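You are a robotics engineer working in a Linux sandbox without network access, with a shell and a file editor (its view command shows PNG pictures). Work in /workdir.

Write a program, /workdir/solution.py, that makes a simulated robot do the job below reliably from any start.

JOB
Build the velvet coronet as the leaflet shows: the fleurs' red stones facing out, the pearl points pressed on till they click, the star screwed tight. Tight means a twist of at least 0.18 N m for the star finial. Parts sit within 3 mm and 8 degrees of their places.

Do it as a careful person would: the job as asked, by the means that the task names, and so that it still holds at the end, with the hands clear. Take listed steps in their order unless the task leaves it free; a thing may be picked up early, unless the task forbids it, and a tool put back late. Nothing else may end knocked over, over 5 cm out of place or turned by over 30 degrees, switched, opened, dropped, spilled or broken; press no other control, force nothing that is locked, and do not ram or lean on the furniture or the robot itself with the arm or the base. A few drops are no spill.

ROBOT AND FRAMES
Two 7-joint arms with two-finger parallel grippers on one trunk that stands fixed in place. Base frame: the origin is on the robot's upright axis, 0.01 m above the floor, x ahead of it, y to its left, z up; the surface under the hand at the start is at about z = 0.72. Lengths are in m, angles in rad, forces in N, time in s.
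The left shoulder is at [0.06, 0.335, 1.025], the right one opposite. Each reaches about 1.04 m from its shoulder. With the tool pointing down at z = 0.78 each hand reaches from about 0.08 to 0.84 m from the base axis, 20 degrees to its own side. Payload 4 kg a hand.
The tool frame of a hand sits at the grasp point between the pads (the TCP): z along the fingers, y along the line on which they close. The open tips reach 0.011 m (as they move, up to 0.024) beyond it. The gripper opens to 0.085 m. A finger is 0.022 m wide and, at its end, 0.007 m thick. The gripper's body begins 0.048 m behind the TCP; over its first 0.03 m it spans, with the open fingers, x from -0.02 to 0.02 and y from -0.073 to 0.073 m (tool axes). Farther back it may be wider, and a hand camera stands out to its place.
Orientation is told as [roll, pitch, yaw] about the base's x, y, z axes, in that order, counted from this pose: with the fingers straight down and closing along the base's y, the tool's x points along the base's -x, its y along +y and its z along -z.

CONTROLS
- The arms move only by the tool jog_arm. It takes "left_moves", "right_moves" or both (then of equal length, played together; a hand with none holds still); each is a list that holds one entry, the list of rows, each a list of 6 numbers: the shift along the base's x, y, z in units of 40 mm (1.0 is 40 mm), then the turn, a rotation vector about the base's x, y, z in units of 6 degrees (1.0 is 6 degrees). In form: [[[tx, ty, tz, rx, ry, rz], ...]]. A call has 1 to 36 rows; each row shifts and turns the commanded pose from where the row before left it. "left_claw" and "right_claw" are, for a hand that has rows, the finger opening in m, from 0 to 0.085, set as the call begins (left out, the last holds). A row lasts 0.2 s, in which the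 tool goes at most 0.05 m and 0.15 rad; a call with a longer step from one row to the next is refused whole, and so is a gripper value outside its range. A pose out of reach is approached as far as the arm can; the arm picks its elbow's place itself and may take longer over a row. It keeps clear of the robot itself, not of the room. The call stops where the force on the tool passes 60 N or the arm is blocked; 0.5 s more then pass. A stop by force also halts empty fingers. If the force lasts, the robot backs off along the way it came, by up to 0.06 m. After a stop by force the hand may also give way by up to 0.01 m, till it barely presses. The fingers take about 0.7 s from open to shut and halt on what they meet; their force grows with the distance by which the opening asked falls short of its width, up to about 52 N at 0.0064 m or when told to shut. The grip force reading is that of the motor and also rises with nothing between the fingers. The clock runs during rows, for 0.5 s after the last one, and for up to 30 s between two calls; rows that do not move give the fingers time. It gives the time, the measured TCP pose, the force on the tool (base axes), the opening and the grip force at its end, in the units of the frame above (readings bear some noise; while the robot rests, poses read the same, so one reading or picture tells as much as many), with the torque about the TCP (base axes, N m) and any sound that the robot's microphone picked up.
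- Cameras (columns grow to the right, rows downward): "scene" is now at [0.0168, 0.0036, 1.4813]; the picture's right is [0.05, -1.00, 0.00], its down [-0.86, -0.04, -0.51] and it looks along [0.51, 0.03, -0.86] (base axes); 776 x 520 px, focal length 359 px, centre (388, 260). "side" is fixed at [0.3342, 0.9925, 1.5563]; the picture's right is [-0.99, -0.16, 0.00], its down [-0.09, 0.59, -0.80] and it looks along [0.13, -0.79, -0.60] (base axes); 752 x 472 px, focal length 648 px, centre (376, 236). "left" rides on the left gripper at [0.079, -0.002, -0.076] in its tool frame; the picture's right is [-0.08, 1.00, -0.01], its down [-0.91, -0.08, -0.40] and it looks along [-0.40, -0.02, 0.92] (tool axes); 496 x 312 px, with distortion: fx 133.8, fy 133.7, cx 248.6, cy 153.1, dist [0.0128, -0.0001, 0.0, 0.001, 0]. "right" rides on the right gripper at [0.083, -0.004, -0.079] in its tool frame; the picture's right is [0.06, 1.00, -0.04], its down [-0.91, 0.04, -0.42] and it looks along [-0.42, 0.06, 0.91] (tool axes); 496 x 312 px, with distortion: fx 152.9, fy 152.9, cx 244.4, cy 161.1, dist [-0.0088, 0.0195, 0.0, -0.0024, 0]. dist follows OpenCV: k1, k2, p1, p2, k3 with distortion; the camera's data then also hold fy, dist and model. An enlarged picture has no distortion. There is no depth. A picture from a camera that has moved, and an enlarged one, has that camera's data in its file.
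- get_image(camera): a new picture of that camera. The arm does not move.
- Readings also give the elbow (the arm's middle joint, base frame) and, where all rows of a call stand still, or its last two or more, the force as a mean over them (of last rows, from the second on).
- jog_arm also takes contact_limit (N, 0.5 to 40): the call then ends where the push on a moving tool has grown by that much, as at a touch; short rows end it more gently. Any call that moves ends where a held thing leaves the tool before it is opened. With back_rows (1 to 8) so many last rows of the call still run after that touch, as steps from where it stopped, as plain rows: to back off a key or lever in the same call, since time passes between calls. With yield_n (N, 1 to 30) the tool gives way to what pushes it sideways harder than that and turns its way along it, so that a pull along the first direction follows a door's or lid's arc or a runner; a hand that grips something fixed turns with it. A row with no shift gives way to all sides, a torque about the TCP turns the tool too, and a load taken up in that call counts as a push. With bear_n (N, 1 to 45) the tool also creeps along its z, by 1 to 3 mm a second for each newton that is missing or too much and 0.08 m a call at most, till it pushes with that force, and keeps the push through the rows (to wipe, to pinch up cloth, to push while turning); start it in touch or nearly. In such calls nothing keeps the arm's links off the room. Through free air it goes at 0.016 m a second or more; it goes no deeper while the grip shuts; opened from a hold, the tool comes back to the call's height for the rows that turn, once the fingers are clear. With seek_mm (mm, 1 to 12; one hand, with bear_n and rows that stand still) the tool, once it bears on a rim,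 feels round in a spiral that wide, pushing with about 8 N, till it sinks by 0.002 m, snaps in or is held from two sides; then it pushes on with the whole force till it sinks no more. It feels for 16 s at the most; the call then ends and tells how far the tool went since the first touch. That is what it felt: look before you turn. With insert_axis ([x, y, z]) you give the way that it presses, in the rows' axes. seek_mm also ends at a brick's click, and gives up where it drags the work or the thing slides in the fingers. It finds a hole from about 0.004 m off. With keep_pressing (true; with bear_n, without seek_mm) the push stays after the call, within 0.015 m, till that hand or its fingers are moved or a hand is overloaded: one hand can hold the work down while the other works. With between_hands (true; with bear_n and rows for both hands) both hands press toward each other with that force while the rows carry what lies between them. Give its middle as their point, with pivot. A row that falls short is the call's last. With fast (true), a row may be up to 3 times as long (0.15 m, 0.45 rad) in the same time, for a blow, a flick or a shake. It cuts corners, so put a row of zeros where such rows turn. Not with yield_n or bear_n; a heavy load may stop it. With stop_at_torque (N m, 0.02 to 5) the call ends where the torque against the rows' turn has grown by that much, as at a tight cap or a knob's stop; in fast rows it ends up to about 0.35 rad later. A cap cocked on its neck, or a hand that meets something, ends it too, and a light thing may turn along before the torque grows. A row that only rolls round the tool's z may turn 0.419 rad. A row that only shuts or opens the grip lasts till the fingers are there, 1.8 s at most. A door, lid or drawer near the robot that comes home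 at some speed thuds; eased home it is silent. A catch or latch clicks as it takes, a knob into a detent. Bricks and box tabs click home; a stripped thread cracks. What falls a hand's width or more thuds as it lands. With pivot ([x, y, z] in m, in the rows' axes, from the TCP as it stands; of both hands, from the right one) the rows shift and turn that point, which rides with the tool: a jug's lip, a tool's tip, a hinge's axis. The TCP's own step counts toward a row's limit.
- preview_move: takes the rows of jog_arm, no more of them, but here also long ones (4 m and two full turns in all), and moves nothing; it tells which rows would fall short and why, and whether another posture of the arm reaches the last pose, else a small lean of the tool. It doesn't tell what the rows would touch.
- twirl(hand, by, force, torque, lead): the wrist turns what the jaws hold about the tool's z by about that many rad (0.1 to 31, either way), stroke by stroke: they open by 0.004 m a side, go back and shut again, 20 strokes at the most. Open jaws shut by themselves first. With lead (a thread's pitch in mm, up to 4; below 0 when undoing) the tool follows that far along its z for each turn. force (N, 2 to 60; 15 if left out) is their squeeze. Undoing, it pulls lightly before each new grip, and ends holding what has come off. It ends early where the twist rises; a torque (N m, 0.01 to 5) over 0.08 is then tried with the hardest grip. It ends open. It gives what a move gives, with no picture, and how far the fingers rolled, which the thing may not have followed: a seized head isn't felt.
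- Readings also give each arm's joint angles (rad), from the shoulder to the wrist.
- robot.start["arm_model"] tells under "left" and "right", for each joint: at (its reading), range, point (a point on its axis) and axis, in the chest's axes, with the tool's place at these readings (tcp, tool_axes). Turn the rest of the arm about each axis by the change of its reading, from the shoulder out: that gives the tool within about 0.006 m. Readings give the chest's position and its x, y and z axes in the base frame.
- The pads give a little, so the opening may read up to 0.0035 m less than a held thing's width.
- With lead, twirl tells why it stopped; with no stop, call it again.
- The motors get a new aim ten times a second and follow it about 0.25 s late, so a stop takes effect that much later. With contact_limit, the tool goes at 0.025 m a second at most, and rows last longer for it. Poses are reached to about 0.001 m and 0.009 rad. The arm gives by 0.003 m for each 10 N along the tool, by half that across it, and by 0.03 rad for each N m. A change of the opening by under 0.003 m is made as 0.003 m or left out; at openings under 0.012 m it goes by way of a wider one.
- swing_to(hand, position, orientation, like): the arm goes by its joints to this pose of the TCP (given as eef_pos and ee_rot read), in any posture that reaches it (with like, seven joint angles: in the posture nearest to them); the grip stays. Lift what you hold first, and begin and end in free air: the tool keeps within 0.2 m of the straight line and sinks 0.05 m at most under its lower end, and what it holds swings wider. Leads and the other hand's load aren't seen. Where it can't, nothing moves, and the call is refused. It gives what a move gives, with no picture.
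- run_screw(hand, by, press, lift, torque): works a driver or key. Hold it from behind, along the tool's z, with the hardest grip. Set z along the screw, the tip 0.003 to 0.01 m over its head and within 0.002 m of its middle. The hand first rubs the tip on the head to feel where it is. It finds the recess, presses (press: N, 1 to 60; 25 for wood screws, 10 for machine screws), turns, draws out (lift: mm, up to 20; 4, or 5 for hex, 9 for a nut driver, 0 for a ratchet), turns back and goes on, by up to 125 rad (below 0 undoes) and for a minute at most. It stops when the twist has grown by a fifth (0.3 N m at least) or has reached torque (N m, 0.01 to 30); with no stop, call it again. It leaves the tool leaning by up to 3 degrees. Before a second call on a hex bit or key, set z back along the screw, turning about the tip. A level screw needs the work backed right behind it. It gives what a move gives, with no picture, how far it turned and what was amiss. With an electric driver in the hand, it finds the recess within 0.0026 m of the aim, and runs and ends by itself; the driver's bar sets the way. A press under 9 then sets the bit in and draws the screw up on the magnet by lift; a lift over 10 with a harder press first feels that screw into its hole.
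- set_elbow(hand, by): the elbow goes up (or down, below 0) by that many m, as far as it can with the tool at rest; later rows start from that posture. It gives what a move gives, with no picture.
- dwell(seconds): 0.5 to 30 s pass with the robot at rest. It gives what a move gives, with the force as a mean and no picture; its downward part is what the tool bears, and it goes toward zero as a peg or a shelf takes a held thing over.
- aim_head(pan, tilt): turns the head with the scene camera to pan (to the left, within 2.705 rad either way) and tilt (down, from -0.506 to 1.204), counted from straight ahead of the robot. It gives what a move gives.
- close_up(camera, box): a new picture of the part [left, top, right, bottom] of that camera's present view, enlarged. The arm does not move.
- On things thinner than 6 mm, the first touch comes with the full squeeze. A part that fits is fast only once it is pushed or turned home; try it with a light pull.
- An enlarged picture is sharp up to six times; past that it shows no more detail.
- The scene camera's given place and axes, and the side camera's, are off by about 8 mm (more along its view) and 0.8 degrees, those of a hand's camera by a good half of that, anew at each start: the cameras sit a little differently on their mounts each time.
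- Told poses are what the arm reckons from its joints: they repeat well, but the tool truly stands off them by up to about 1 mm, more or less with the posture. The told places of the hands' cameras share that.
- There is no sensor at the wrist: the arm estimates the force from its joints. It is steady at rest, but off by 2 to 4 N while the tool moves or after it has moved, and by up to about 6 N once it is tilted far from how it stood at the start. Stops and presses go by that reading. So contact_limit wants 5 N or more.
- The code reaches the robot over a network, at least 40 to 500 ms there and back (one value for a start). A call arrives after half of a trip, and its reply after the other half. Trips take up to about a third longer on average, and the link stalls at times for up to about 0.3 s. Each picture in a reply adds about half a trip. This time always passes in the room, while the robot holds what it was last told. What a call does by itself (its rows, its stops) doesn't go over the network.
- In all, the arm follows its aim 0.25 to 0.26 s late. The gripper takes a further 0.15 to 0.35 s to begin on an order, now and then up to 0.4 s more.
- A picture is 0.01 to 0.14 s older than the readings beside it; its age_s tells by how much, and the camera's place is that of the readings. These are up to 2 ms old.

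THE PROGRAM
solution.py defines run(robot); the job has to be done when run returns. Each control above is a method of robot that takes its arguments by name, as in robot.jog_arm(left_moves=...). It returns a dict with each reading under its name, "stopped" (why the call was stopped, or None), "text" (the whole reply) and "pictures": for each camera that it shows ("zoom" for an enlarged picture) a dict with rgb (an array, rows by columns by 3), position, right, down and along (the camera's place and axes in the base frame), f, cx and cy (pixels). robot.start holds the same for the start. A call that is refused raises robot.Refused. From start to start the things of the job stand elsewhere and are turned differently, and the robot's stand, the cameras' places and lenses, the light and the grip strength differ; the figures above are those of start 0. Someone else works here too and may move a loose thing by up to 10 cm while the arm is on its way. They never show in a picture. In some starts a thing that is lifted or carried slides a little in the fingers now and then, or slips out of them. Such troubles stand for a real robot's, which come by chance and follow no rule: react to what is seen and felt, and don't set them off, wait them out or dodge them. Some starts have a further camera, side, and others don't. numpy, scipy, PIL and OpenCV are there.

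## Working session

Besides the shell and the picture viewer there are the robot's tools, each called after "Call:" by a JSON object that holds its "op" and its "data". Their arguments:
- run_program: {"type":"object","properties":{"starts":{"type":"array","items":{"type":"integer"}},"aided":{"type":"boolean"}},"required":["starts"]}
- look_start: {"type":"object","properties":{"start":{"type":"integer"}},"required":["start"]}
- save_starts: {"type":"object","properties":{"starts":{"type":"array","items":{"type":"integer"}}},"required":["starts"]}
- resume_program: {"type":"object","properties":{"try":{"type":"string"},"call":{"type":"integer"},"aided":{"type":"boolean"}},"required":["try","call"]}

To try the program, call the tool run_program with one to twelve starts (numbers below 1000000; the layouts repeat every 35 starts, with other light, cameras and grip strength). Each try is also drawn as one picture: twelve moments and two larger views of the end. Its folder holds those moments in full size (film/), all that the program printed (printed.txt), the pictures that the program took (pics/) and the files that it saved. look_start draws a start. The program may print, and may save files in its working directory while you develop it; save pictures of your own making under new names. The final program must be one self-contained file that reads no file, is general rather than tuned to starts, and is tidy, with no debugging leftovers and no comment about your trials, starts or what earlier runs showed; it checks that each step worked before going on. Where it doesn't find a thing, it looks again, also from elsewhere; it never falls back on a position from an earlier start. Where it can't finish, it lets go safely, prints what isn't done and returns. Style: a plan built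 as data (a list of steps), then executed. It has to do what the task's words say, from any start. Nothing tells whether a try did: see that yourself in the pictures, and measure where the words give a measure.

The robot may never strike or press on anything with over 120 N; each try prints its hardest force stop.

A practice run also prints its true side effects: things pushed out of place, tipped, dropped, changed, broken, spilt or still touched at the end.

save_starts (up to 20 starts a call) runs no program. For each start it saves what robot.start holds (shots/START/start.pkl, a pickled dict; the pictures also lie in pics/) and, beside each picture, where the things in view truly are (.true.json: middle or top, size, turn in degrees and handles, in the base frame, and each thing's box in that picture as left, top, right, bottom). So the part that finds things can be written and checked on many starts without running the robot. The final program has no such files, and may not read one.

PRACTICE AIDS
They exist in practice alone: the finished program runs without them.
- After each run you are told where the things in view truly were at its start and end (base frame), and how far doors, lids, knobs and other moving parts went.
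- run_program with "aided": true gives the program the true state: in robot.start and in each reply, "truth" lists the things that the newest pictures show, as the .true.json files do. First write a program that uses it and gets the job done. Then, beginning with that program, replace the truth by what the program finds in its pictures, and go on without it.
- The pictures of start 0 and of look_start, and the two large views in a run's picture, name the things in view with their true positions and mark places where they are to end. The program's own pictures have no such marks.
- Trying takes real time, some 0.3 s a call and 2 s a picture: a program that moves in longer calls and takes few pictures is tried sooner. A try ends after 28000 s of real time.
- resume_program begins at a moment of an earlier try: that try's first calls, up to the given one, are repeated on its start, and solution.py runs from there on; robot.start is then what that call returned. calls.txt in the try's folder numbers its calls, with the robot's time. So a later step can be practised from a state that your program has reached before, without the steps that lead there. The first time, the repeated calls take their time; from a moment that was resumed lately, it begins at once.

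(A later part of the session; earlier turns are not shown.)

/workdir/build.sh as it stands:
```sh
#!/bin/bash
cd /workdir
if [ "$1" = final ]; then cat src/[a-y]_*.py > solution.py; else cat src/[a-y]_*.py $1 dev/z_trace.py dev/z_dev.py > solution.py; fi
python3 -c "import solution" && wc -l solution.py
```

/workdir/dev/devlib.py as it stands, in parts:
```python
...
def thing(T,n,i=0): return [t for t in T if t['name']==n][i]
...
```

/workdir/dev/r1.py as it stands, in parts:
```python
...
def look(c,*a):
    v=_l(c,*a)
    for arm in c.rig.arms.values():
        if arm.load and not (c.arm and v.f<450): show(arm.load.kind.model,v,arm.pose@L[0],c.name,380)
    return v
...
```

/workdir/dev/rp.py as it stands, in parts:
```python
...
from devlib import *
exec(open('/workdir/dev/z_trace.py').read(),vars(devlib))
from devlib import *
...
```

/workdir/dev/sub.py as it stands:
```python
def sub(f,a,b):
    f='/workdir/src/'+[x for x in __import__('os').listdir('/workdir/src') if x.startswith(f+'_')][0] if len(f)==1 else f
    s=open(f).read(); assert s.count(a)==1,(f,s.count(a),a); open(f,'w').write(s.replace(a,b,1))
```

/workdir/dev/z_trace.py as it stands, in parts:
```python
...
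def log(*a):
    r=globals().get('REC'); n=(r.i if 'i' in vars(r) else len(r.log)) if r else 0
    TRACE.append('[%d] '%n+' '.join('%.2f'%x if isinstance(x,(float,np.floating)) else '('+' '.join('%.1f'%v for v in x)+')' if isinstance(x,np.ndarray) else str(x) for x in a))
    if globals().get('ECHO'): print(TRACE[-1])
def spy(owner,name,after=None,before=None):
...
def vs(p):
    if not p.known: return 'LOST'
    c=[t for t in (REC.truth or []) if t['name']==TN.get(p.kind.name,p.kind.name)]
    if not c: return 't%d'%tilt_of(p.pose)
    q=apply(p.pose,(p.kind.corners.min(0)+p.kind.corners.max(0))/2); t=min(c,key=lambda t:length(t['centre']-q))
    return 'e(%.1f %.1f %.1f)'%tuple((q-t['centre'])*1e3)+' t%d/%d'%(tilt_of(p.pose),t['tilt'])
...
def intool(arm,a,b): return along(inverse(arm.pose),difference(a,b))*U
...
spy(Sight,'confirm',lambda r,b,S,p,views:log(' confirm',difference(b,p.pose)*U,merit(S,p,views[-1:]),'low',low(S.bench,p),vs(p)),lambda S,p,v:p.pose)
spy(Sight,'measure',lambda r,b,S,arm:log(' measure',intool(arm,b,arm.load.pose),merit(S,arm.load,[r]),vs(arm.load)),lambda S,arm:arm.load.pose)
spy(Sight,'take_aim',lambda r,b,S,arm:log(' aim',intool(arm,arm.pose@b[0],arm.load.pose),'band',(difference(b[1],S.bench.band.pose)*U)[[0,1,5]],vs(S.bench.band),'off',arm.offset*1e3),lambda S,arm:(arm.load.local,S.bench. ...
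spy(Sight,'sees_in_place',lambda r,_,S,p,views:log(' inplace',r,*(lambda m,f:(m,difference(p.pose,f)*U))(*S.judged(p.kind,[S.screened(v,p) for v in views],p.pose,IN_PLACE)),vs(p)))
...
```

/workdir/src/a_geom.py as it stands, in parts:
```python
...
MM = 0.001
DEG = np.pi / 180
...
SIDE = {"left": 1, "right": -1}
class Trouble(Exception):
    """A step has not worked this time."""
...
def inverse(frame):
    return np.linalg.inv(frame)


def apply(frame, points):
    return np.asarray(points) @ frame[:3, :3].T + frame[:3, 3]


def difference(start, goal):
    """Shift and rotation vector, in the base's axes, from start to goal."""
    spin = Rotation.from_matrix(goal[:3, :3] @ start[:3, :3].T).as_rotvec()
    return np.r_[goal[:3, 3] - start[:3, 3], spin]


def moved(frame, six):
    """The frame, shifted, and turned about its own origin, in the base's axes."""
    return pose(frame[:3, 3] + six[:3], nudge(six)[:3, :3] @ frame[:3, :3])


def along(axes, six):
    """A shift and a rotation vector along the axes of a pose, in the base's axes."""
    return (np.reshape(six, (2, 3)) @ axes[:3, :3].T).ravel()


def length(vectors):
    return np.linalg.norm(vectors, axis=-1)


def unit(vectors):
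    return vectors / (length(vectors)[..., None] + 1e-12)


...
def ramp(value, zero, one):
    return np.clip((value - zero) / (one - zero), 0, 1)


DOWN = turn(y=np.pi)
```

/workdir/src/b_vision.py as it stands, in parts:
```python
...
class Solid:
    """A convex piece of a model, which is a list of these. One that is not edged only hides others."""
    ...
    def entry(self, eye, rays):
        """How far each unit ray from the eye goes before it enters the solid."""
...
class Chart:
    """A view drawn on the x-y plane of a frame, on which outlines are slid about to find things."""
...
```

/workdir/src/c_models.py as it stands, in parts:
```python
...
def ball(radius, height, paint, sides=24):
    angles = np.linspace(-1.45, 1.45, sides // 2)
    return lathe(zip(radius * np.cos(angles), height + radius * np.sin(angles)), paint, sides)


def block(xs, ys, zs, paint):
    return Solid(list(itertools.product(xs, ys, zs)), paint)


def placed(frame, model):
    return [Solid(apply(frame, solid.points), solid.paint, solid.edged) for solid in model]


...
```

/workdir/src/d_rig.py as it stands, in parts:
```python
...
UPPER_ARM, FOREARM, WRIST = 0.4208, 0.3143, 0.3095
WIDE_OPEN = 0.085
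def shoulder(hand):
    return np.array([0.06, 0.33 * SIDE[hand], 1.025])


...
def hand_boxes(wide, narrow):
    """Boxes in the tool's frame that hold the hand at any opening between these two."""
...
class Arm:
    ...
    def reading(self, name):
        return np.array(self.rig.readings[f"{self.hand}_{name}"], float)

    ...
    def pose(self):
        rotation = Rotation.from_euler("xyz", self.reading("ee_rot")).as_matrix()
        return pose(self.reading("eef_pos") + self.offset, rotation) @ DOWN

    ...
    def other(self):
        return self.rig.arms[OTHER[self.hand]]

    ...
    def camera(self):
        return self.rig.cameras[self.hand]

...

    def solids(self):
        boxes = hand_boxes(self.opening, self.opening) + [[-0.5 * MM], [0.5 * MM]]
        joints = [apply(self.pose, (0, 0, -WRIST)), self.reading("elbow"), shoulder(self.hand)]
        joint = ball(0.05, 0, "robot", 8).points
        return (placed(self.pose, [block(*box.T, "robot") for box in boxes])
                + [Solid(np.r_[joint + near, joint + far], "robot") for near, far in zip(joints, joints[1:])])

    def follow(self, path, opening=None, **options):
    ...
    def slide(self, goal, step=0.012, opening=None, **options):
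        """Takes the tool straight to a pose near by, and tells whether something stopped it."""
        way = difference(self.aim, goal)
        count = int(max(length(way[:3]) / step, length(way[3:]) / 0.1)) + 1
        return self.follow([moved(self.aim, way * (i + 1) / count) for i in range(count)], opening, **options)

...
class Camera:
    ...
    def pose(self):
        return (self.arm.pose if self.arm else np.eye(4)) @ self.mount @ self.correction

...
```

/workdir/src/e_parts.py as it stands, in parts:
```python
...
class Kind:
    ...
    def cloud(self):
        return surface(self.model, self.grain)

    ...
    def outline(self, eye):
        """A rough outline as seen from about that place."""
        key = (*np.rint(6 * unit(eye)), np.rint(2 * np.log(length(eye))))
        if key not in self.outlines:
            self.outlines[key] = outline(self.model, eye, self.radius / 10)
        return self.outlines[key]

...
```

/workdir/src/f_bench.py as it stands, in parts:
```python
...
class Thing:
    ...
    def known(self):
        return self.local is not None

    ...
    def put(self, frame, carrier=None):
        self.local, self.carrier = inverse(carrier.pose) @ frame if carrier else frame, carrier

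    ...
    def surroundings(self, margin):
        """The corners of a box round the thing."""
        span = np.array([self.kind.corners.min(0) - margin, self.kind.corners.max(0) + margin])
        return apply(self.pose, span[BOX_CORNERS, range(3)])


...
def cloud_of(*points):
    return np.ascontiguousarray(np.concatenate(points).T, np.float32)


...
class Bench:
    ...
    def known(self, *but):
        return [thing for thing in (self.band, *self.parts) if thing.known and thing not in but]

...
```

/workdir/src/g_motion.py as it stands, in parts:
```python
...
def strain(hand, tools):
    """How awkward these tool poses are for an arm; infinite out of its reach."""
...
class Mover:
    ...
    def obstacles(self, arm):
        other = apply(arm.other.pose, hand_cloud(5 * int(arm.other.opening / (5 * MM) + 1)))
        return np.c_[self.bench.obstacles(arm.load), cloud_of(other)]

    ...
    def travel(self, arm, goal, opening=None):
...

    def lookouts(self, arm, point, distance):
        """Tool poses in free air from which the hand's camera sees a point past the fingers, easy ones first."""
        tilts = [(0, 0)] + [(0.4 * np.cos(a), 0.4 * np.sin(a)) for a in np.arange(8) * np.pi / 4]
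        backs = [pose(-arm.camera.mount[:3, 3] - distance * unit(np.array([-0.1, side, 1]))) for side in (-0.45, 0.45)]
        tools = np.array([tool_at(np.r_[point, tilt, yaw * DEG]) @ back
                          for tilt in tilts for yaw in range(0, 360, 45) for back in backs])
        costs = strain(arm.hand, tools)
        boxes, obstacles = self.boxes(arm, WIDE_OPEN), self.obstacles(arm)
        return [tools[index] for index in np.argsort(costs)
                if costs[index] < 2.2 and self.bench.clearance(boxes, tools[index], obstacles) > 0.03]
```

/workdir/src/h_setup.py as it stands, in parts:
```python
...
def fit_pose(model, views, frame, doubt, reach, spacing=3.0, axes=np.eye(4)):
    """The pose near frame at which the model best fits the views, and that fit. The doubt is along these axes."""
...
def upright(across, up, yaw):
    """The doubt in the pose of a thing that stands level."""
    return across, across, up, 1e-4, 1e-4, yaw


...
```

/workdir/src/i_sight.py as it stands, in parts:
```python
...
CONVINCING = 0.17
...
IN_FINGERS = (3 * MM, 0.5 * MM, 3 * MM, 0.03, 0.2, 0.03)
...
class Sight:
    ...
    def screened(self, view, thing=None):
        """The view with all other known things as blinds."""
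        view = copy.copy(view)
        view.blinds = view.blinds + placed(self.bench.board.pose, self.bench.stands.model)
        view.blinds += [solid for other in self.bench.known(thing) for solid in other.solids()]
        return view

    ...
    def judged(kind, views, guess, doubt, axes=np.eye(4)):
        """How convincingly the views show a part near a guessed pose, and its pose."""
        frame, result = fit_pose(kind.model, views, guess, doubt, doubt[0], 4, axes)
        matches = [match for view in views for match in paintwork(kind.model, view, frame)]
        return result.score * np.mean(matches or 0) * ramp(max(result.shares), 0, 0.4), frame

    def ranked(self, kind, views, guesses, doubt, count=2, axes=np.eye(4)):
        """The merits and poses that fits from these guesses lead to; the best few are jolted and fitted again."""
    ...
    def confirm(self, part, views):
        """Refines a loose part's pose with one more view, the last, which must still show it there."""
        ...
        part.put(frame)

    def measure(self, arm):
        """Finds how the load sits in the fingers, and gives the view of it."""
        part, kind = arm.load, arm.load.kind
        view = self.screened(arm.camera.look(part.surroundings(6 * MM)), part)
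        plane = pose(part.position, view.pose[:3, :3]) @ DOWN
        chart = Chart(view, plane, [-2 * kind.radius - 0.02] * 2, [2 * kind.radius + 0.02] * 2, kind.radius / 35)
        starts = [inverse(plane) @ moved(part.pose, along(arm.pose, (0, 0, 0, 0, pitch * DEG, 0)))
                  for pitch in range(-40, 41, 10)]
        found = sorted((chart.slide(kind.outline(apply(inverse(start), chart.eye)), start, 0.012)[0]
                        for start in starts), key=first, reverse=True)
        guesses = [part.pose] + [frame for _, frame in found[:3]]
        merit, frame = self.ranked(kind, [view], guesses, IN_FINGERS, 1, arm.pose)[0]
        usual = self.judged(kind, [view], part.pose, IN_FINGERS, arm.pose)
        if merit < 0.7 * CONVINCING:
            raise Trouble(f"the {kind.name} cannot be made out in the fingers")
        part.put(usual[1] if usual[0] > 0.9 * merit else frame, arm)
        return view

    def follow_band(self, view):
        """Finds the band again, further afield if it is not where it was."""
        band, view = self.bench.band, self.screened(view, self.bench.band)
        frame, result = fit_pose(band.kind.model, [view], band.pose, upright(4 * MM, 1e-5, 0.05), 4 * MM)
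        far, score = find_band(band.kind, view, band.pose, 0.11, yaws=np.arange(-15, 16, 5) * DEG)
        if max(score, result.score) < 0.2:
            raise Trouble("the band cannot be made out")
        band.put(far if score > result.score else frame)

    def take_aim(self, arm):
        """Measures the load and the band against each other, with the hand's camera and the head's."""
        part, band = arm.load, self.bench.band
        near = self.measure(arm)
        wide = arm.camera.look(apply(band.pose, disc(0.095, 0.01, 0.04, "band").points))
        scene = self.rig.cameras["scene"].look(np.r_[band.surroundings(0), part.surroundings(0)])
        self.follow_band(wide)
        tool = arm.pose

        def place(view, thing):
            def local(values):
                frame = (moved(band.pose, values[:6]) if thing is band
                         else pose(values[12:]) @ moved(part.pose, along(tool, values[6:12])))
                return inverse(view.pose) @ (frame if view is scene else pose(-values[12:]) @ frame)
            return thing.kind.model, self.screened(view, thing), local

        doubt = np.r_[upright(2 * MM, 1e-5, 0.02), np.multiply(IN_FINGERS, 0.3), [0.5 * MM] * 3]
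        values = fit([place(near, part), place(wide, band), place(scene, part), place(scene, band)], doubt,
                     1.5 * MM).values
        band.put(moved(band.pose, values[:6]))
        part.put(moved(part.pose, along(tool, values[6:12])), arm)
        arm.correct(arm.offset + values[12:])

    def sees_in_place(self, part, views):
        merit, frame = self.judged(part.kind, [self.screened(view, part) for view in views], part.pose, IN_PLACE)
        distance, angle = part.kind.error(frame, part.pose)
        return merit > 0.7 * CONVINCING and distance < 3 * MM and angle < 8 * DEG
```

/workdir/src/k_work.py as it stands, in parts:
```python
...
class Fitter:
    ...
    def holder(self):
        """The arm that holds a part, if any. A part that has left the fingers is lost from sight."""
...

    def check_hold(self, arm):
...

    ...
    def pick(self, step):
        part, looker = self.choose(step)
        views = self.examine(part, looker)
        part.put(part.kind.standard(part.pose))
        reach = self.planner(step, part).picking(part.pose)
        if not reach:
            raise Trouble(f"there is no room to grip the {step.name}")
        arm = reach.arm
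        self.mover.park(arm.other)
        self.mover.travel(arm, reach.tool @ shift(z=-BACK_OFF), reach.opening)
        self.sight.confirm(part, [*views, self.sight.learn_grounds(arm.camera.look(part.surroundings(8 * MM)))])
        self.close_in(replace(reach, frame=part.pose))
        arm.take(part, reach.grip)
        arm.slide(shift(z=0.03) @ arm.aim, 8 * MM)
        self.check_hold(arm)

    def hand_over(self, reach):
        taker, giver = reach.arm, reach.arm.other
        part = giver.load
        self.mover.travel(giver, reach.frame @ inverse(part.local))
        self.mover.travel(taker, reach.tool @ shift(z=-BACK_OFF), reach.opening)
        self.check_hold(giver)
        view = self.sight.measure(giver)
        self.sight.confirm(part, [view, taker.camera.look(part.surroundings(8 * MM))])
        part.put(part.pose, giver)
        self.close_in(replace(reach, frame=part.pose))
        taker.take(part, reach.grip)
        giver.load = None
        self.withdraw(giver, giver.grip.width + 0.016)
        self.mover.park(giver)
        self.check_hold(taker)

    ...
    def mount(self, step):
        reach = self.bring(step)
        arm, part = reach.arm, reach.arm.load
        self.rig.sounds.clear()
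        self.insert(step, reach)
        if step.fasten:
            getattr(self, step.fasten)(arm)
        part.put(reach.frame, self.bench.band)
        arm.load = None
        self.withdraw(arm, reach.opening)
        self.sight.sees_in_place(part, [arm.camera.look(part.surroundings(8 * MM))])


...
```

View /workdir/view/a.png

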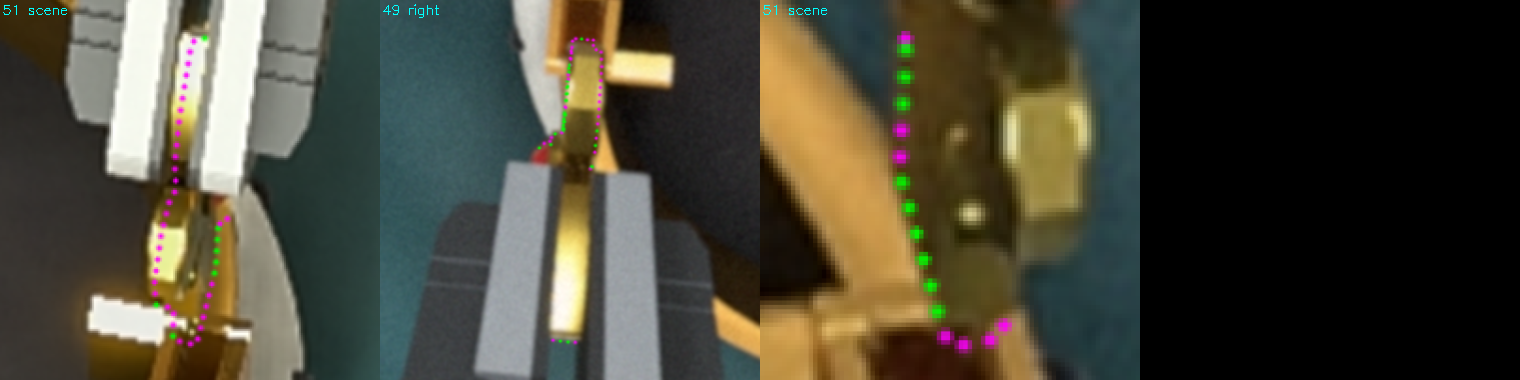

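```bash
cd /workdir/dev; python3 - <<'EOF'
from sub import sub
sub('d','''    def solids(self):
        boxes = hand_boxes(self.opening, self.opening) + [[-0.5 * MM], [0.5 * MM]]
        joints = [apply(self.pose, (0, 0, -WRIST)), self.reading("elbow"), shoulder(self.hand)]
        joint = ball(0.05, 0, "robot", 8).points
        return (placed(self.pose, [block(*box.T, "robot") for box in boxes])
                + [Solid(np.r_[joint + near, joint + far], "robot") for near, far in zip(joints, joints[1:])])
''','''    def links(self):
        """Points on the forearm and on the upper arm."""
        joints = [apply(self.pose, (0, 0, -WRIST)), self.reading("elbow"), shoulder(self.hand)]
        return [np.concatenate(np.linspace(a, b, 8)[:, None] + ball(0.05, 0, "robot", 8).points)
                for a, b in zip(joints, joints[1:])]

    def solids(self):
        opening = self.grip.width + 2.5 * MM if self.load else self.opening
        boxes = hand_boxes(opening, opening) + [[-0.5 * MM], [0.5 * MM]]
        return (placed(self.pose, [block(*box.T, "robot") for box in boxes])
                + [Solid(link, "robot") for link in self.links()])
''')
sub('g','cloud_of(other)]','cloud_of(other, *arm.other.links())]')
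sub('g','def lookouts(self, arm, point, distance):','def lookouts(self, arm, point, distance, aside=0.45):')
sub('g','for side in (-0.45, 0.45)]','for side in (-aside, aside)]')
sub('g','self.boxes(arm, WIDE_OPEN), self.obstacles(arm)\n        return','self.boxes(arm, WIDE_OPEN), self.obstacles(arm)\n        return')
open('../src/g_motion.py','a').write('''
    def watch(self, holder):
        """Takes the other hand to where its camera sees this one's load from the side."""
        arm, part = holder.other, holder.load
        marks = apply(part.pose, part.kind.cloud[::len(part.kind.cloud) // 40])
        blinds = holder.solids() + [solid for thing in self.bench.known(part, self.bench.band) for solid in thing.solids()]

        def cost(tool):
            eye = apply(tool, arm.camera.mount[:3, 3])
            hidden = np.min([solid.entry(eye, unit(marks - eye)) for solid in blinds], 0) < length(marks - eye)
            wrists = apply(tool, (0, 0, -WRIST)) - apply(holder.pose, (0, 0, -WRIST))
            return (strain(arm.hand, tool) + 8 * hidden.mean() + 6 * length(eye - part.position)
                    + 5 * ramp(abs(unit(eye - part.position) @ holder.pose[:3, 1]), 0.75, 0)
                    + 6 * ramp(SIDE[arm.hand] * wrists[1], 0.2, 0))

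        spots = [spot for distance in (0.22, 0.3, 0.4) for spot in self.lookouts(arm, part.position, distance, 0.95)]
        self.travel_to_any(arm, sorted(spots, key=cost)[:6])

    def travel_to_any(self, arm, goals):
        for goal in goals:
            try:
                return self.travel(arm, goal)
            except Trouble:
                continue
        raise Trouble(f"the {arm.hand} hand cannot get a view there")
''')
s=open('../src/i_sight.py').read()
a=s.index('    def measure('); b=s.index('    def follow_band(')
s=s[:a]+'''    def measure(self, arm, views):
        """Finds how the load sits in the fingers; a view from the side comes last."""
        part, kind = arm.load, arm.load.kind
        views = [self.screened(view, part) for view in views]
        plane = pose(part.position, views[-1].pose[:3, :3]) @ DOWN
        chart = Chart(views[-1], plane, [-2 * kind.radius - 0.02] * 2, [2 * kind.radius + 0.02] * 2, kind.radius / 45)
        starts = [inverse(plane) @ moved(part.pose, along(arm.pose, (0, 0, 0, 0, pitch * DEG, 0)))
                  for pitch in range(-40, 41, 8)]
        found = sorted((chart.slide(kind.outline(apply(inverse(start), chart.eye)), start, 0.015)[0]
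                        for start in starts), key=first, reverse=True)
        eye = views[-1].pose[:3, 3]
        guesses = [pose((frame[:3, 3] - eye) * ((part.position - frame[:3, 3]) @ arm.pose[:3, 1])
                        / ((frame[:3, 3] - eye) @ arm.pose[:3, 1])) @ frame for _, frame in found[:3]]
        usual = self.judged(kind, views, part.pose, np.multiply(IN_FINGERS, 0.6), arm.pose)
        slid = self.ranked(kind, views, guesses, IN_FINGERS, 1, arm.pose)[0]
        log('  usual', usual[0], intool(arm, part.pose, usual[1]), 'slid', slid[0], intool(arm, part.pose, slid[1]))
        if slid[0] > max(1.25 * usual[0], CONVINCING):
            part.put(slid[1], arm)

'''+s[b:]
a=s.index('    def take_aim('); b=s.index('    def sees_in_place(')
s=s[:a]+'''    def take_aim(self, arm):
        """Measures the load and the band against each other, with the cameras of both hands."""
        part, band, tool = arm.load, self.bench.band, arm.pose
        cameras = arm.camera, arm.other.camera
        close = [camera.look(part.surroundings(8 * MM)) for camera in cameras]
        wide = [camera.look(apply(band.pose, band.kind.cloud * 1.1)) for camera in cameras]
        self.follow_band(wide[0])
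        seen = fit_pose(band.kind.model, [self.screened(wide[1], band)], band.pose, upright(2 * MM, MM, 0.01), 3 * MM)[0]
        log('  watcher sees band', difference(band.pose, seen) * U)
        close[1].pose = band.pose @ inverse(seen) @ close[1].pose
        self.measure(arm, close)

'''+s[b:]
open('../src/i_sight.py','w').write(s)
sub('k','''                self.check_hold(arm)
                self.sight.take_aim(arm)''','''                self.check_hold(arm)
                self.mover.watch(arm)
                self.sight.take_aim(arm)''')
sub('k','''        view = self.sight.measure(giver)
        self.sight.confirm(part, [view, taker.camera.look(part.surroundings(8 * MM))])
''','''        self.sight.confirm(part, [arm.camera.look(part.surroundings(8 * MM)) for arm in (giver, taker)])
''')
sub('k','[arm.camera.look(part.surroundings(8 * MM))])','[each.camera.look(part.surroundings(8 * MM)) for each in (arm, arm.other)])')
sub('/workdir/dev/z_trace.py',"spy(Sight,'measure',","#spy(Sight,'measure',")
sub('/workdir/dev/z_trace.py',"'off',arm.offset*1e3","'part',vs(arm.load)")
EOF
cd ..; ./build.sh
```

```text
2148 solution.py
```

Call:
{"op": "run_program", "data": {"starts": [0,1], "aided": true}}

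```text
start 0: the program ran to its end; ended at 460 s after 193 calls; force stops 0; side effects: coronet pearl is still touched; picture: runs/014_start0/film.png
truly, at the start (base frame, m): coronet band middle [0.476, 0.056, 0.803], turned -101.0 degrees; velvet dome middle [0.447, 0.278, 0.765], turned -101.0 degrees; silver arch middle [0.554, 0.257, 0.77], turned -101.0 degrees; gold arch middle [0.614, 0.245, 0.773], turned -101.0 degrees; gold fleur middle [0.348, -0.066, 0.759], turned 82.0 degrees; gold fleur middle [0.415, -0.08, 0.759], turned 79.0 degrees; gold fleur middle [0.481, -0.093, 0.759], turned 79.0 degrees; gold fleur middle [0.548, -0.106, 0.759], turned 79.0 degrees; gold collar middle [0.296, -0.234, 0.73], turned 133.0 degrees; blue orb middle [0.425, -0.205, 0.742], turned -101.0 degrees; pearl point middle [0.347, -0.111, 0.735], turned 94.0 degrees; pearl point middle [0.403, -0.137, 0.745], turned -101.0 degrees; pearl point middle [0.421, -0.256, 0.732], turned -102.0 degrees; pearl point middle [0.537, -0.163, 0.745], turned -101.0 degrees; star finial middle [0.47, -0.327, 0.726], turned -119.0 degrees; coronet board middle [0.476, 0.056, 0.732], turned -101.0 degrees
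truly, at the end (base frame, m): coronet band middle [0.477, 0.055, 0.803], turned -101.0 degrees; velvet dome middle [0.447, 0.278, 0.765], turned -101.0 degrees; silver arch middle [0.554, 0.257, 0.77], turned -101.0 degrees; gold arch middle [0.614, 0.245, 0.773], turned -101.0 degrees; gold fleur middle [0.492, 0.126, 0.784], turned 79.0 degrees; gold fleur middle [0.406, 0.069, 0.784], turned 169.0 degrees; gold fleur middle [0.463, -0.016, 0.784], turned -101.0 degrees; gold fleur middle [0.548, 0.041, 0.784], turned -11.0 degrees; gold collar middle [0.296, -0.234, 0.73], turned 133.0 degrees; blue orb middle [0.425, -0.205, 0.742], turned -101.0 degrees; pearl point middle [0.347, -0.111, 0.735], turned 94.0 degrees; pearl point middle [0.517, -0.004, 0.787], turned 110.0 degrees; pearl point middle [0.421, -0.255, 0.732], turned -102.0 degrees; pearl point middle [0.367, -0.43, 1.037], turned -61.0 degrees; star finial middle [0.47, -0.327, 0.726], turned -119.0 degrees
Not done: the pearl point at 45 degrees (the right hand has not reached its goal)
CRASH Traceback (most recent call last):
  File "solution.py", line 2143, in run
    try: _run(REC)
         ~~~~^^^^^
  File "solution.py", line 2066, in run
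    fitter.mover.park(arm)
    ~~~~~~~~~~~~~~~~~^^^^^
  File "solution.py", line 1237, in park
    self.travel(arm, spots[np.argmin(3 * strain(arm.hand, spots) + turning)])
    ~~~~~~~~~~~^^^^^^^^^^^^^^^^^^^^^^^^^^^^^^^^^^^^^^^^^^^^^^^^^^^^^^^^^^^^^^
  File "solution.py", line 1230, in travel
    if arm.follow(path or [goal], opening):
       ~~~~~~~~~~^^^^^^^^^^^^^^^^^^^^^^^^^
  File "solution.py", line 751, in follow
    raise Trouble(f"the {self.hand} hand has not reached its goal")
<run_path>.Trouble: the right hand has not reached its goal

real 533 wait 379 cpu 156 calls 193 pics 82

start 1: the program ran to its end; ended at 449 s after 177 calls; force stops 0; side effects: coronet pearl is still touched; picture: runs/014_start1/film.png
truly, at the start (base frame, m): coronet band middle [0.554, 0.046, 0.814], turned -80.0 degrees; velvet dome middle [0.448, 0.243, 0.777], turned -80.0 degrees; silver arch middle [0.555, 0.262, 0.782], turned -80.0 degrees; gold arch middle [0.615, 0.272, 0.785], turned -80.0 degrees; gold fleur middle [0.472, -0.094, 0.77], turned 92.0 degrees; gold fleur middle [0.545, -0.103, 0.771], turned 100.0 degrees; gold fleur middle [0.612, -0.091, 0.771], turned 100.0 degrees; gold fleur middle [0.679, -0.08, 0.771], turned 100.0 degrees; gold collar middle [0.492, -0.201, 0.745], turned -161.0 degrees; blue orb middle [0.662, -0.279, 0.745], turned 12.0 degrees; pearl point middle [0.48, -0.304, 0.739], turned 14.0 degrees; pearl point middle [0.444, -0.195, 0.744], turned -152.0 degrees; pearl point middle [0.622, -0.149, 0.757], turned -80.0 degrees; pearl point middle [0.607, -0.291, 0.739], turned -169.0 degrees; star finial middle [0.726, -0.248, 0.742], turned -166.0 degrees; coronet board middle [0.554, 0.046, 0.744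], turned -80.0 degrees
truly, at the end (base frame, m): coronet band middle [0.554, 0.046, 0.814], turned -80.0 degrees; velvet dome middle [0.448, 0.243, 0.777], turned -80.0 degrees; silver arch middle [0.555, 0.262, 0.782], turned -80.0 degrees; gold arch middle [0.615, 0.272, 0.785], turned -80.0 degrees; gold fleur middle [0.566, -0.026, 0.796], turned -80.0 degrees; gold fleur middle [0.483, 0.033, 0.796], turned -170.0 degrees; gold fleur middle [0.626, 0.059, 0.796], turned 10.0 degrees; gold fleur middle [0.541, 0.117, 0.796], turned 100.0 degrees; gold collar middle [0.492, -0.201, 0.745], turned -161.0 degrees; blue orb middle [0.662, -0.279, 0.745], turned 12.0 degrees; pearl point middle [0.48, -0.304, 0.739], turned 14.0 degrees; pearl point middle [0.444, -0.195, 0.744], turned -152.0 degrees; pearl point middle [0.612, 0.005, 0.799], turned 55.0 degrees; pearl point middle [0.372, 0.432, 1.03], turned 112.0 degrees; star finial middle [0.726, -0.248, 0.742], turned -167.0 degrees
Not done: the pearl point at 45 degrees (the left hand has not reached its goal)
CRASH Traceback (most recent call last):
  File "solution.py", line 2143, in run
    try: _run(REC)
         ~~~~^^^^^
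  File "solution.py", line 2066, in run
    fitter.mover.park(arm)
    ~~~~~~~~~~~~~~~~~^^^^^
  File "solution.py", line 1237, in park
    self.travel(arm, spots[np.argmin(3 * strain(arm.hand, spots) + turning)])
    ~~~~~~~~~~~^^^^^^^^^^^^^^^^^^^^^^^^^^^^^^^^^^^^^^^^^^^^^^^^^^^^^^^^^^^^^^
  File "solution.py", line 1230, in travel
    if arm.follow(path or [goal], opening):
       ~~~~~~~~~~^^^^^^^^^^^^^^^^^^^^^^^^^
  File "solution.py", line 751, in follow
    raise Trouble(f"the {self.hand} hand has not reached its goal")
<run_path>.Trouble: the left hand has not reached its goal

real 500 wait 369 cpu 132 calls 177 pics 67
```

```bash
cd /workdir && wc -l src/* dev/* && cat build.sh
```

```text
    93 src/a_geom.py
   397 src/b_vision.py
   158 src/c_models.py
   170 src/d_rig.py
   175 src/e_parts.py
   122 src/f_bench.py
   158 src/g_motion.py
   174 src/h_setup.py
   177 src/i_sight.py
   162 src/j_plan.py
   280 src/k_work.py
    33 dev/ba0.py
    30 dev/band.pkl
    28 dev/band2.pkl
    10 dev/cache1.py
    83 dev/devlib.py
    18 dev/k1.py
     4 dev/m1.py
    28 dev/m2.py
    29 dev/m3.py
    11 dev/m4.py
    40 dev/m5.py
    18 dev/m6.py
    20 dev/m7.py
    23 dev/p1.py
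     9 dev/p2.py
    11 dev/r1.py
    13 dev/rp.py
    25 dev/s1.py
    11 dev/s2.py
    13 dev/s3.py
    13 dev/s4.py
    22 dev/s5.py
    26 dev/shelf.py
     3 dev/sub.py
    19 dev/x1.py
    55 dev/x2.py
    46 dev/x3.py
    51 dev/x4.py
    15 dev/x5.py
    11 dev/x6.py
    29 dev/x7.py
     4 dev/x8.py
    60 dev/xlib.py
    34 dev/z_dev.py
    48 dev/z_trace.py
  2959 total
#!/bin/bash
cd /workdir
if [ "$1" = final ]; then cat src/[a-y]_*.py > solution.py; else cat src/[a-y]_*.py $1 dev/z_trace.py dev/z_dev.py > solution.py; fi
python3 -c "import solution" && wc -l solution.py
```

```bash
cd /workdir && cat src/k_work.py
```

```text
# ---------------------------------------------------------------- handling the parts

HOVER = 0.015
TOUCH = 10.0
DOWNWARD = [0, 0, -1]


@dataclass
class Step:
    """A part, its seat on the band (angle in degrees, the rest in mm), and what makes it fast there.

    level is the height of the seated part's foot, entry that at which it meets the band.
    """
    name: str
    angle: float
    radius: float
    level: float
    entry: float
    yaw: float = 0
    fasten: str = ""

    def __str__(self):
        return f"the {self.name}" + (f" at {self.angle} degrees" if self.radius else "")


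class Fitter:
    """Carries out the steps."""

    def __init__(self, rig, bench):
        self.rig, self.bench = rig, bench
        self.sight, self.mover = Sight(rig, bench), Mover(rig, bench)

    def seat(self, step):
        mm, half = self.bench.mm, self.bench.kinds[step.name].half
        return (self.bench.band.pose @ turn(z=step.angle * DEG) @ shift(step.radius * mm, 0, step.level * mm + half)
                @ turn(z=step.yaw * DEG))

    def drop(self, step):
        return (step.entry - step.level) * self.bench.mm

    def planner(self, step, part):
        return Planner(self.rig, self.bench, part, self.seat(step), self.drop(step) + HOVER)

    def holder(self):
        """The arm that holds a part, if any. A part that has left the fingers is lost from sight."""
        for arm in self.rig.arms.values():
            if arm.load and arm.opening < 1.5 * MM:
                arm.load.put(None)
                arm.load = None
        return next((arm for arm in self.rig.arms.values() if arm.load), None)

    def check_hold(self, arm):
        if self.holder() is not arm:
            raise Trouble("the part has slipped out of the fingers")

    def look_round(self):
        for arm in self.rig.arms.values():
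            self.mover.park(arm)
        view = self.rig.cameras["scene"].look(survey_points(self.bench.board.pose), (3, 2))
        self.sight.follow_band(view)
        self.sight.survey(view)

    def close_views(self, arm, point, radius):
        """Two views of what is round a point, from different sides."""
        self.mover.park(arm.other)
        spots = next(filter(None, (self.mover.lookouts(arm, point, 0.12 + radius + more) for more in (0, 0.04, 0.1))), [])
        if not spots:
            raise Trouble(f"the {arm.hand} hand cannot get a view there")
        rays = unit(np.array([apply(spot, arm.camera.mount[:3, 3]) for spot in spots]) - point)
        costs = strain(arm.hand, np.array(spots))
        rolls = posture(arm.hand, np.array(spots))[2]
        one = np.argmin(costs + 0.2 * abs(rolls - arm.reading("joint angles")[6]))
        two = np.argmin(costs + 0.2 * abs(rolls - rolls[one]) - 5 * np.minimum(length(rays - rays[one]), 0.8))
        views = []
        for index in (one, two):
            self.mover.travel(arm, spots[index])
            around = point + ball(radius, 0, "space", 8).points
            views.append(self.sight.learn_grounds(arm.camera.look(around)))
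        return views

    def choose(self, step):
        """The loose part that is easiest to take for a step, and an arm that can look at it."""
        if self.bench.missing(self.bench.kinds[step.name]):
            self.look_round()
        offers = [(self.planner(step, part).picking(part.kind.standard(part.pose)), part)
                  for part in self.bench.loose(step.name) if part.known]
        if not offers:
            raise Trouble(f"no {step.name} is to be seen")
        reach, part = min(offers, key=lambda offer: offer[0].cost)
        return part, reach.arm or self.rig.arms["left" if part.position[1] > 0 else "right"]

    def examine(self, part, arm):
        """Looks closely at a part and at those round it."""
        views = self.close_views(arm, part.position, part.kind.radius + 0.035)
        neighbours = [other for other in self.bench.loose() if other.known and other is not part
                      and length(other.position - part.position) < 0.05]
        for thing in (part, *neighbours):
            self.sight.inspect(thing, views)
        if not part.known:
            raise Trouble(f"the {part.kind.name} is not where it seemed to be")
        return views

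    def shut(self, arm, grip):
        """Shuts the fingers, and tells whether they have met something as wide as the grip."""
        arm.follow([arm.aim] * 3, 0)
        return max(grip.width - 5 * MM, 1.5 * MM) < arm.opening < grip.width + 3 * MM

    def withdraw(self, arm, opening):
        arm.follow([arm.aim] * 3, opening)
        arm.slide(arm.aim @ shift(z=-BACK_OFF))

    def close_in(self, reach):
        """Takes the open hand from just behind a grip to it, and shuts it."""
        arm = reach.arm
        arm.slide(reach.tool @ shift(z=-0.02))
        arm.slide(reach.tool, 4 * MM, contact_limit=TOUCH)
        if length((arm.pose - reach.tool)[:3, 3]) > 2.5 * MM or not self.shut(arm, reach.grip):
            self.withdraw(arm, reach.opening)
            raise Trouble("the fingers have not got hold of the part")

    def pick(self, step):
        part, looker = self.choose(step)
        views = self.examine(part, looker)
        part.put(part.kind.standard(part.pose))
        reach = self.planner(step, part).picking(part.pose)
        if not reach:
            raise Trouble(f"there is no room to grip the {step.name}")
        arm = reach.arm
        self.mover.park(arm.other)
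        self.mover.travel(arm, reach.tool @ shift(z=-BACK_OFF), reach.opening)
        self.sight.confirm(part, [*views, self.sight.learn_grounds(arm.camera.look(part.surroundings(8 * MM)))])
        self.close_in(replace(reach, frame=part.pose))
        arm.take(part, reach.grip)
        arm.slide(shift(z=0.03) @ arm.aim, 8 * MM)
        self.check_hold(arm)

    def hand_over(self, reach):
        taker, giver = reach.arm, reach.arm.other
        part = giver.load
        self.mover.travel(giver, reach.frame @ inverse(part.local))
        self.mover.travel(taker, reach.tool @ shift(z=-BACK_OFF), reach.opening)
        self.check_hold(giver)
        self.sight.confirm(part, [arm.camera.look(part.surroundings(8 * MM)) for arm in (giver, taker)])
        part.put(part.pose, giver)
        self.close_in(replace(reach, frame=part.pose))
        taker.take(part, reach.grip)
        giver.load = None
        self.withdraw(giver, giver.grip.width + 0.016)
        self.mover.park(giver)
        self.check_hold(taker)

    def lay_down(self, reach):
        arm, part = reach.arm, reach.arm.load
        self.mover.travel(arm, shift(z=0.02) @ reach.tool)
        self.check_hold(arm)
        arm.slide(shift(z=-1.3 * MM) @ reach.tool, 3 * MM, contact_limit=TOUCH)
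        part.put(part.pose)
        arm.load = None
        self.withdraw(arm, reach.opening)

    def bring(self, step):
        """Gets a part over its seat, in a grip that can put it there."""
        for _ in range(12):
            arm = self.holder()
            if not arm:
                self.pick(step)
                continue
            planner, grip = self.planner(step, arm.load), replace(arm.grip, frame=inverse(arm.load.local))
            if reach := planner.seating(arm, grip):
                self.mover.park(arm.other)
                self.mover.travel(arm, shift(z=self.drop(step) + HOVER) @ reach.tool)
                self.check_hold(arm)
                self.mover.watch(arm)
                self.sight.take_aim(arm)
                seat = arm.load.kind.nearest(self.seat(step), arm.load.pose)
                aimed = replace(reach, grip=replace(grip, frame=inverse(arm.load.local)), frame=seat)
                change = difference(reach.tool, aimed.tool)
                if length(change[:3]) < 4 * MM and length(change[3:]) < 5 * DEG:
                    return aimed
            elif reach := planner.handing(arm, grip):
                self.hand_over(reach)
            elif reach := planner.laying(arm, grip):
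                self.lay_down(reach)
            else:
                break
        raise Trouble(f"the {step.name} cannot be brought over its place")

    def insert(self, step, reach):
        """Lowers the part into its seat, and draws it out again if it sticks on the way."""
        arm, above = reach.arm, shift(z=self.drop(step) + 3 * MM) @ reach.tool
        arm.slide(above, 6 * MM)
        arm.slide(shift(z=-MM) @ reach.tool, 3 * MM, contact_limit=TOUCH)
        self.check_hold(arm)
        if (arm.pose - reach.tool)[2, 3] > 2.2 * MM:
            arm.slide(shift(z=HOVER) @ above, 6 * MM)
            raise Trouble(f"{step} has not gone in")

    def press(self, arm):
        """Presses the load down, harder each time, till it has clicked."""
        for force in (15, 25, 35, 45):
            if self.rig.has_heard("snap"):
                break
            arm.follow([arm.aim] * 8, bear_n=force, insert_axis=DOWNWARD)
        if not self.rig.has_heard("snap"):
            raise Trouble("the pearl point has not clicked")

    def twist(self, arm, angle, **options):
        """Turns the tool clockwise about the post, and tells whether something stopped it."""
        post, count = pose(self.bench.band.position), int(abs(angle) / 0.14) + 1
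        return arm.follow([post @ turn(z=-angle * (i + 1) / count) @ inverse(post) @ arm.aim for i in range(count)],
                          **options)

    def screw(self, arm):
        """Screws the load down by half turns, bearing on it so that the band stays put, till it is tight."""
        part = arm.load
        for stroke in range(18):
            room = 2.85 - SIDE[arm.hand] * arm.reading("joint angles")[6]
            self.twist(arm, np.clip(room, 0.1, np.pi), bear_n=18 if stroke else 6, stop_at_torque=0.35)
            if arm.reading("ft_torque")[2] > 0.25:
                for _ in range(4):
                    self.twist(arm, 10 * DEG, bear_n=20)
                    if arm.reading("ft_torque")[2] > 0.5:
                        return
            arm.follow([arm.aim] * 3, 0.05)
            self.twist(arm, -np.pi)
            self.shut(arm, arm.grip)
        raise Trouble("the star does not get tight")

    def mount(self, step):
        reach = self.bring(step)
        arm, part = reach.arm, reach.arm.load
        self.rig.sounds.clear()
        self.insert(step, reach)
        if step.fasten:
            getattr(self, step.fasten)(arm)
        part.put(reach.frame, self.bench.band)
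        arm.load = None
        self.withdraw(arm, reach.opening)
        self.sight.sees_in_place(part, [each.camera.look(part.surroundings(8 * MM)) for each in (arm, arm.other)])


# ---------------------------------------------------------------- the plan

PLAN = [
    *(Step("fleur", angle, RIM, level=25.3, entry=40.4, yaw=-90) for angle in (0, 90, 180, 270)),
    *(Step("pearl point", angle, RIM, level=42.3, entry=49.8, fasten="press") for angle in (45, 135, 225, 315)),
    Step("dome", 0, 0, level=19.2, entry=148.1),
    Step("silver arch", 0, 0, level=19.2, entry=78),
    Step("gold arch", 90, 0, level=19.2, entry=78),
    Step("collar", 0, 0, level=104.3, entry=148.1),
    Step("orb", 0, 0, level=113.9, entry=148.1),
    Step("star", 0, 0, level=144.4, entry=148.1, fasten="screw"),
]


def persist(action, tries):
    """Does something again till it works."""
    for _ in range(tries - 1):
        try:
            return action()
        except Trouble:
            continue
    return action()


def run(robot):
    rig = Rig(robot)
    bench, overview = persist(lambda: take_bearings(rig, [step.name for step in PLAN]), 4)
    fitter = Fitter(rig, bench)
    fitter.sight.survey(overview)
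    for step in PLAN:
        try:
            persist(lambda: fitter.mount(step), 4)
        except Trouble as trouble:
            print(f"Not done: {step} ({trouble})")
            break
    for arm in rig.arms.values():
        fitter.mover.park(arm)
```

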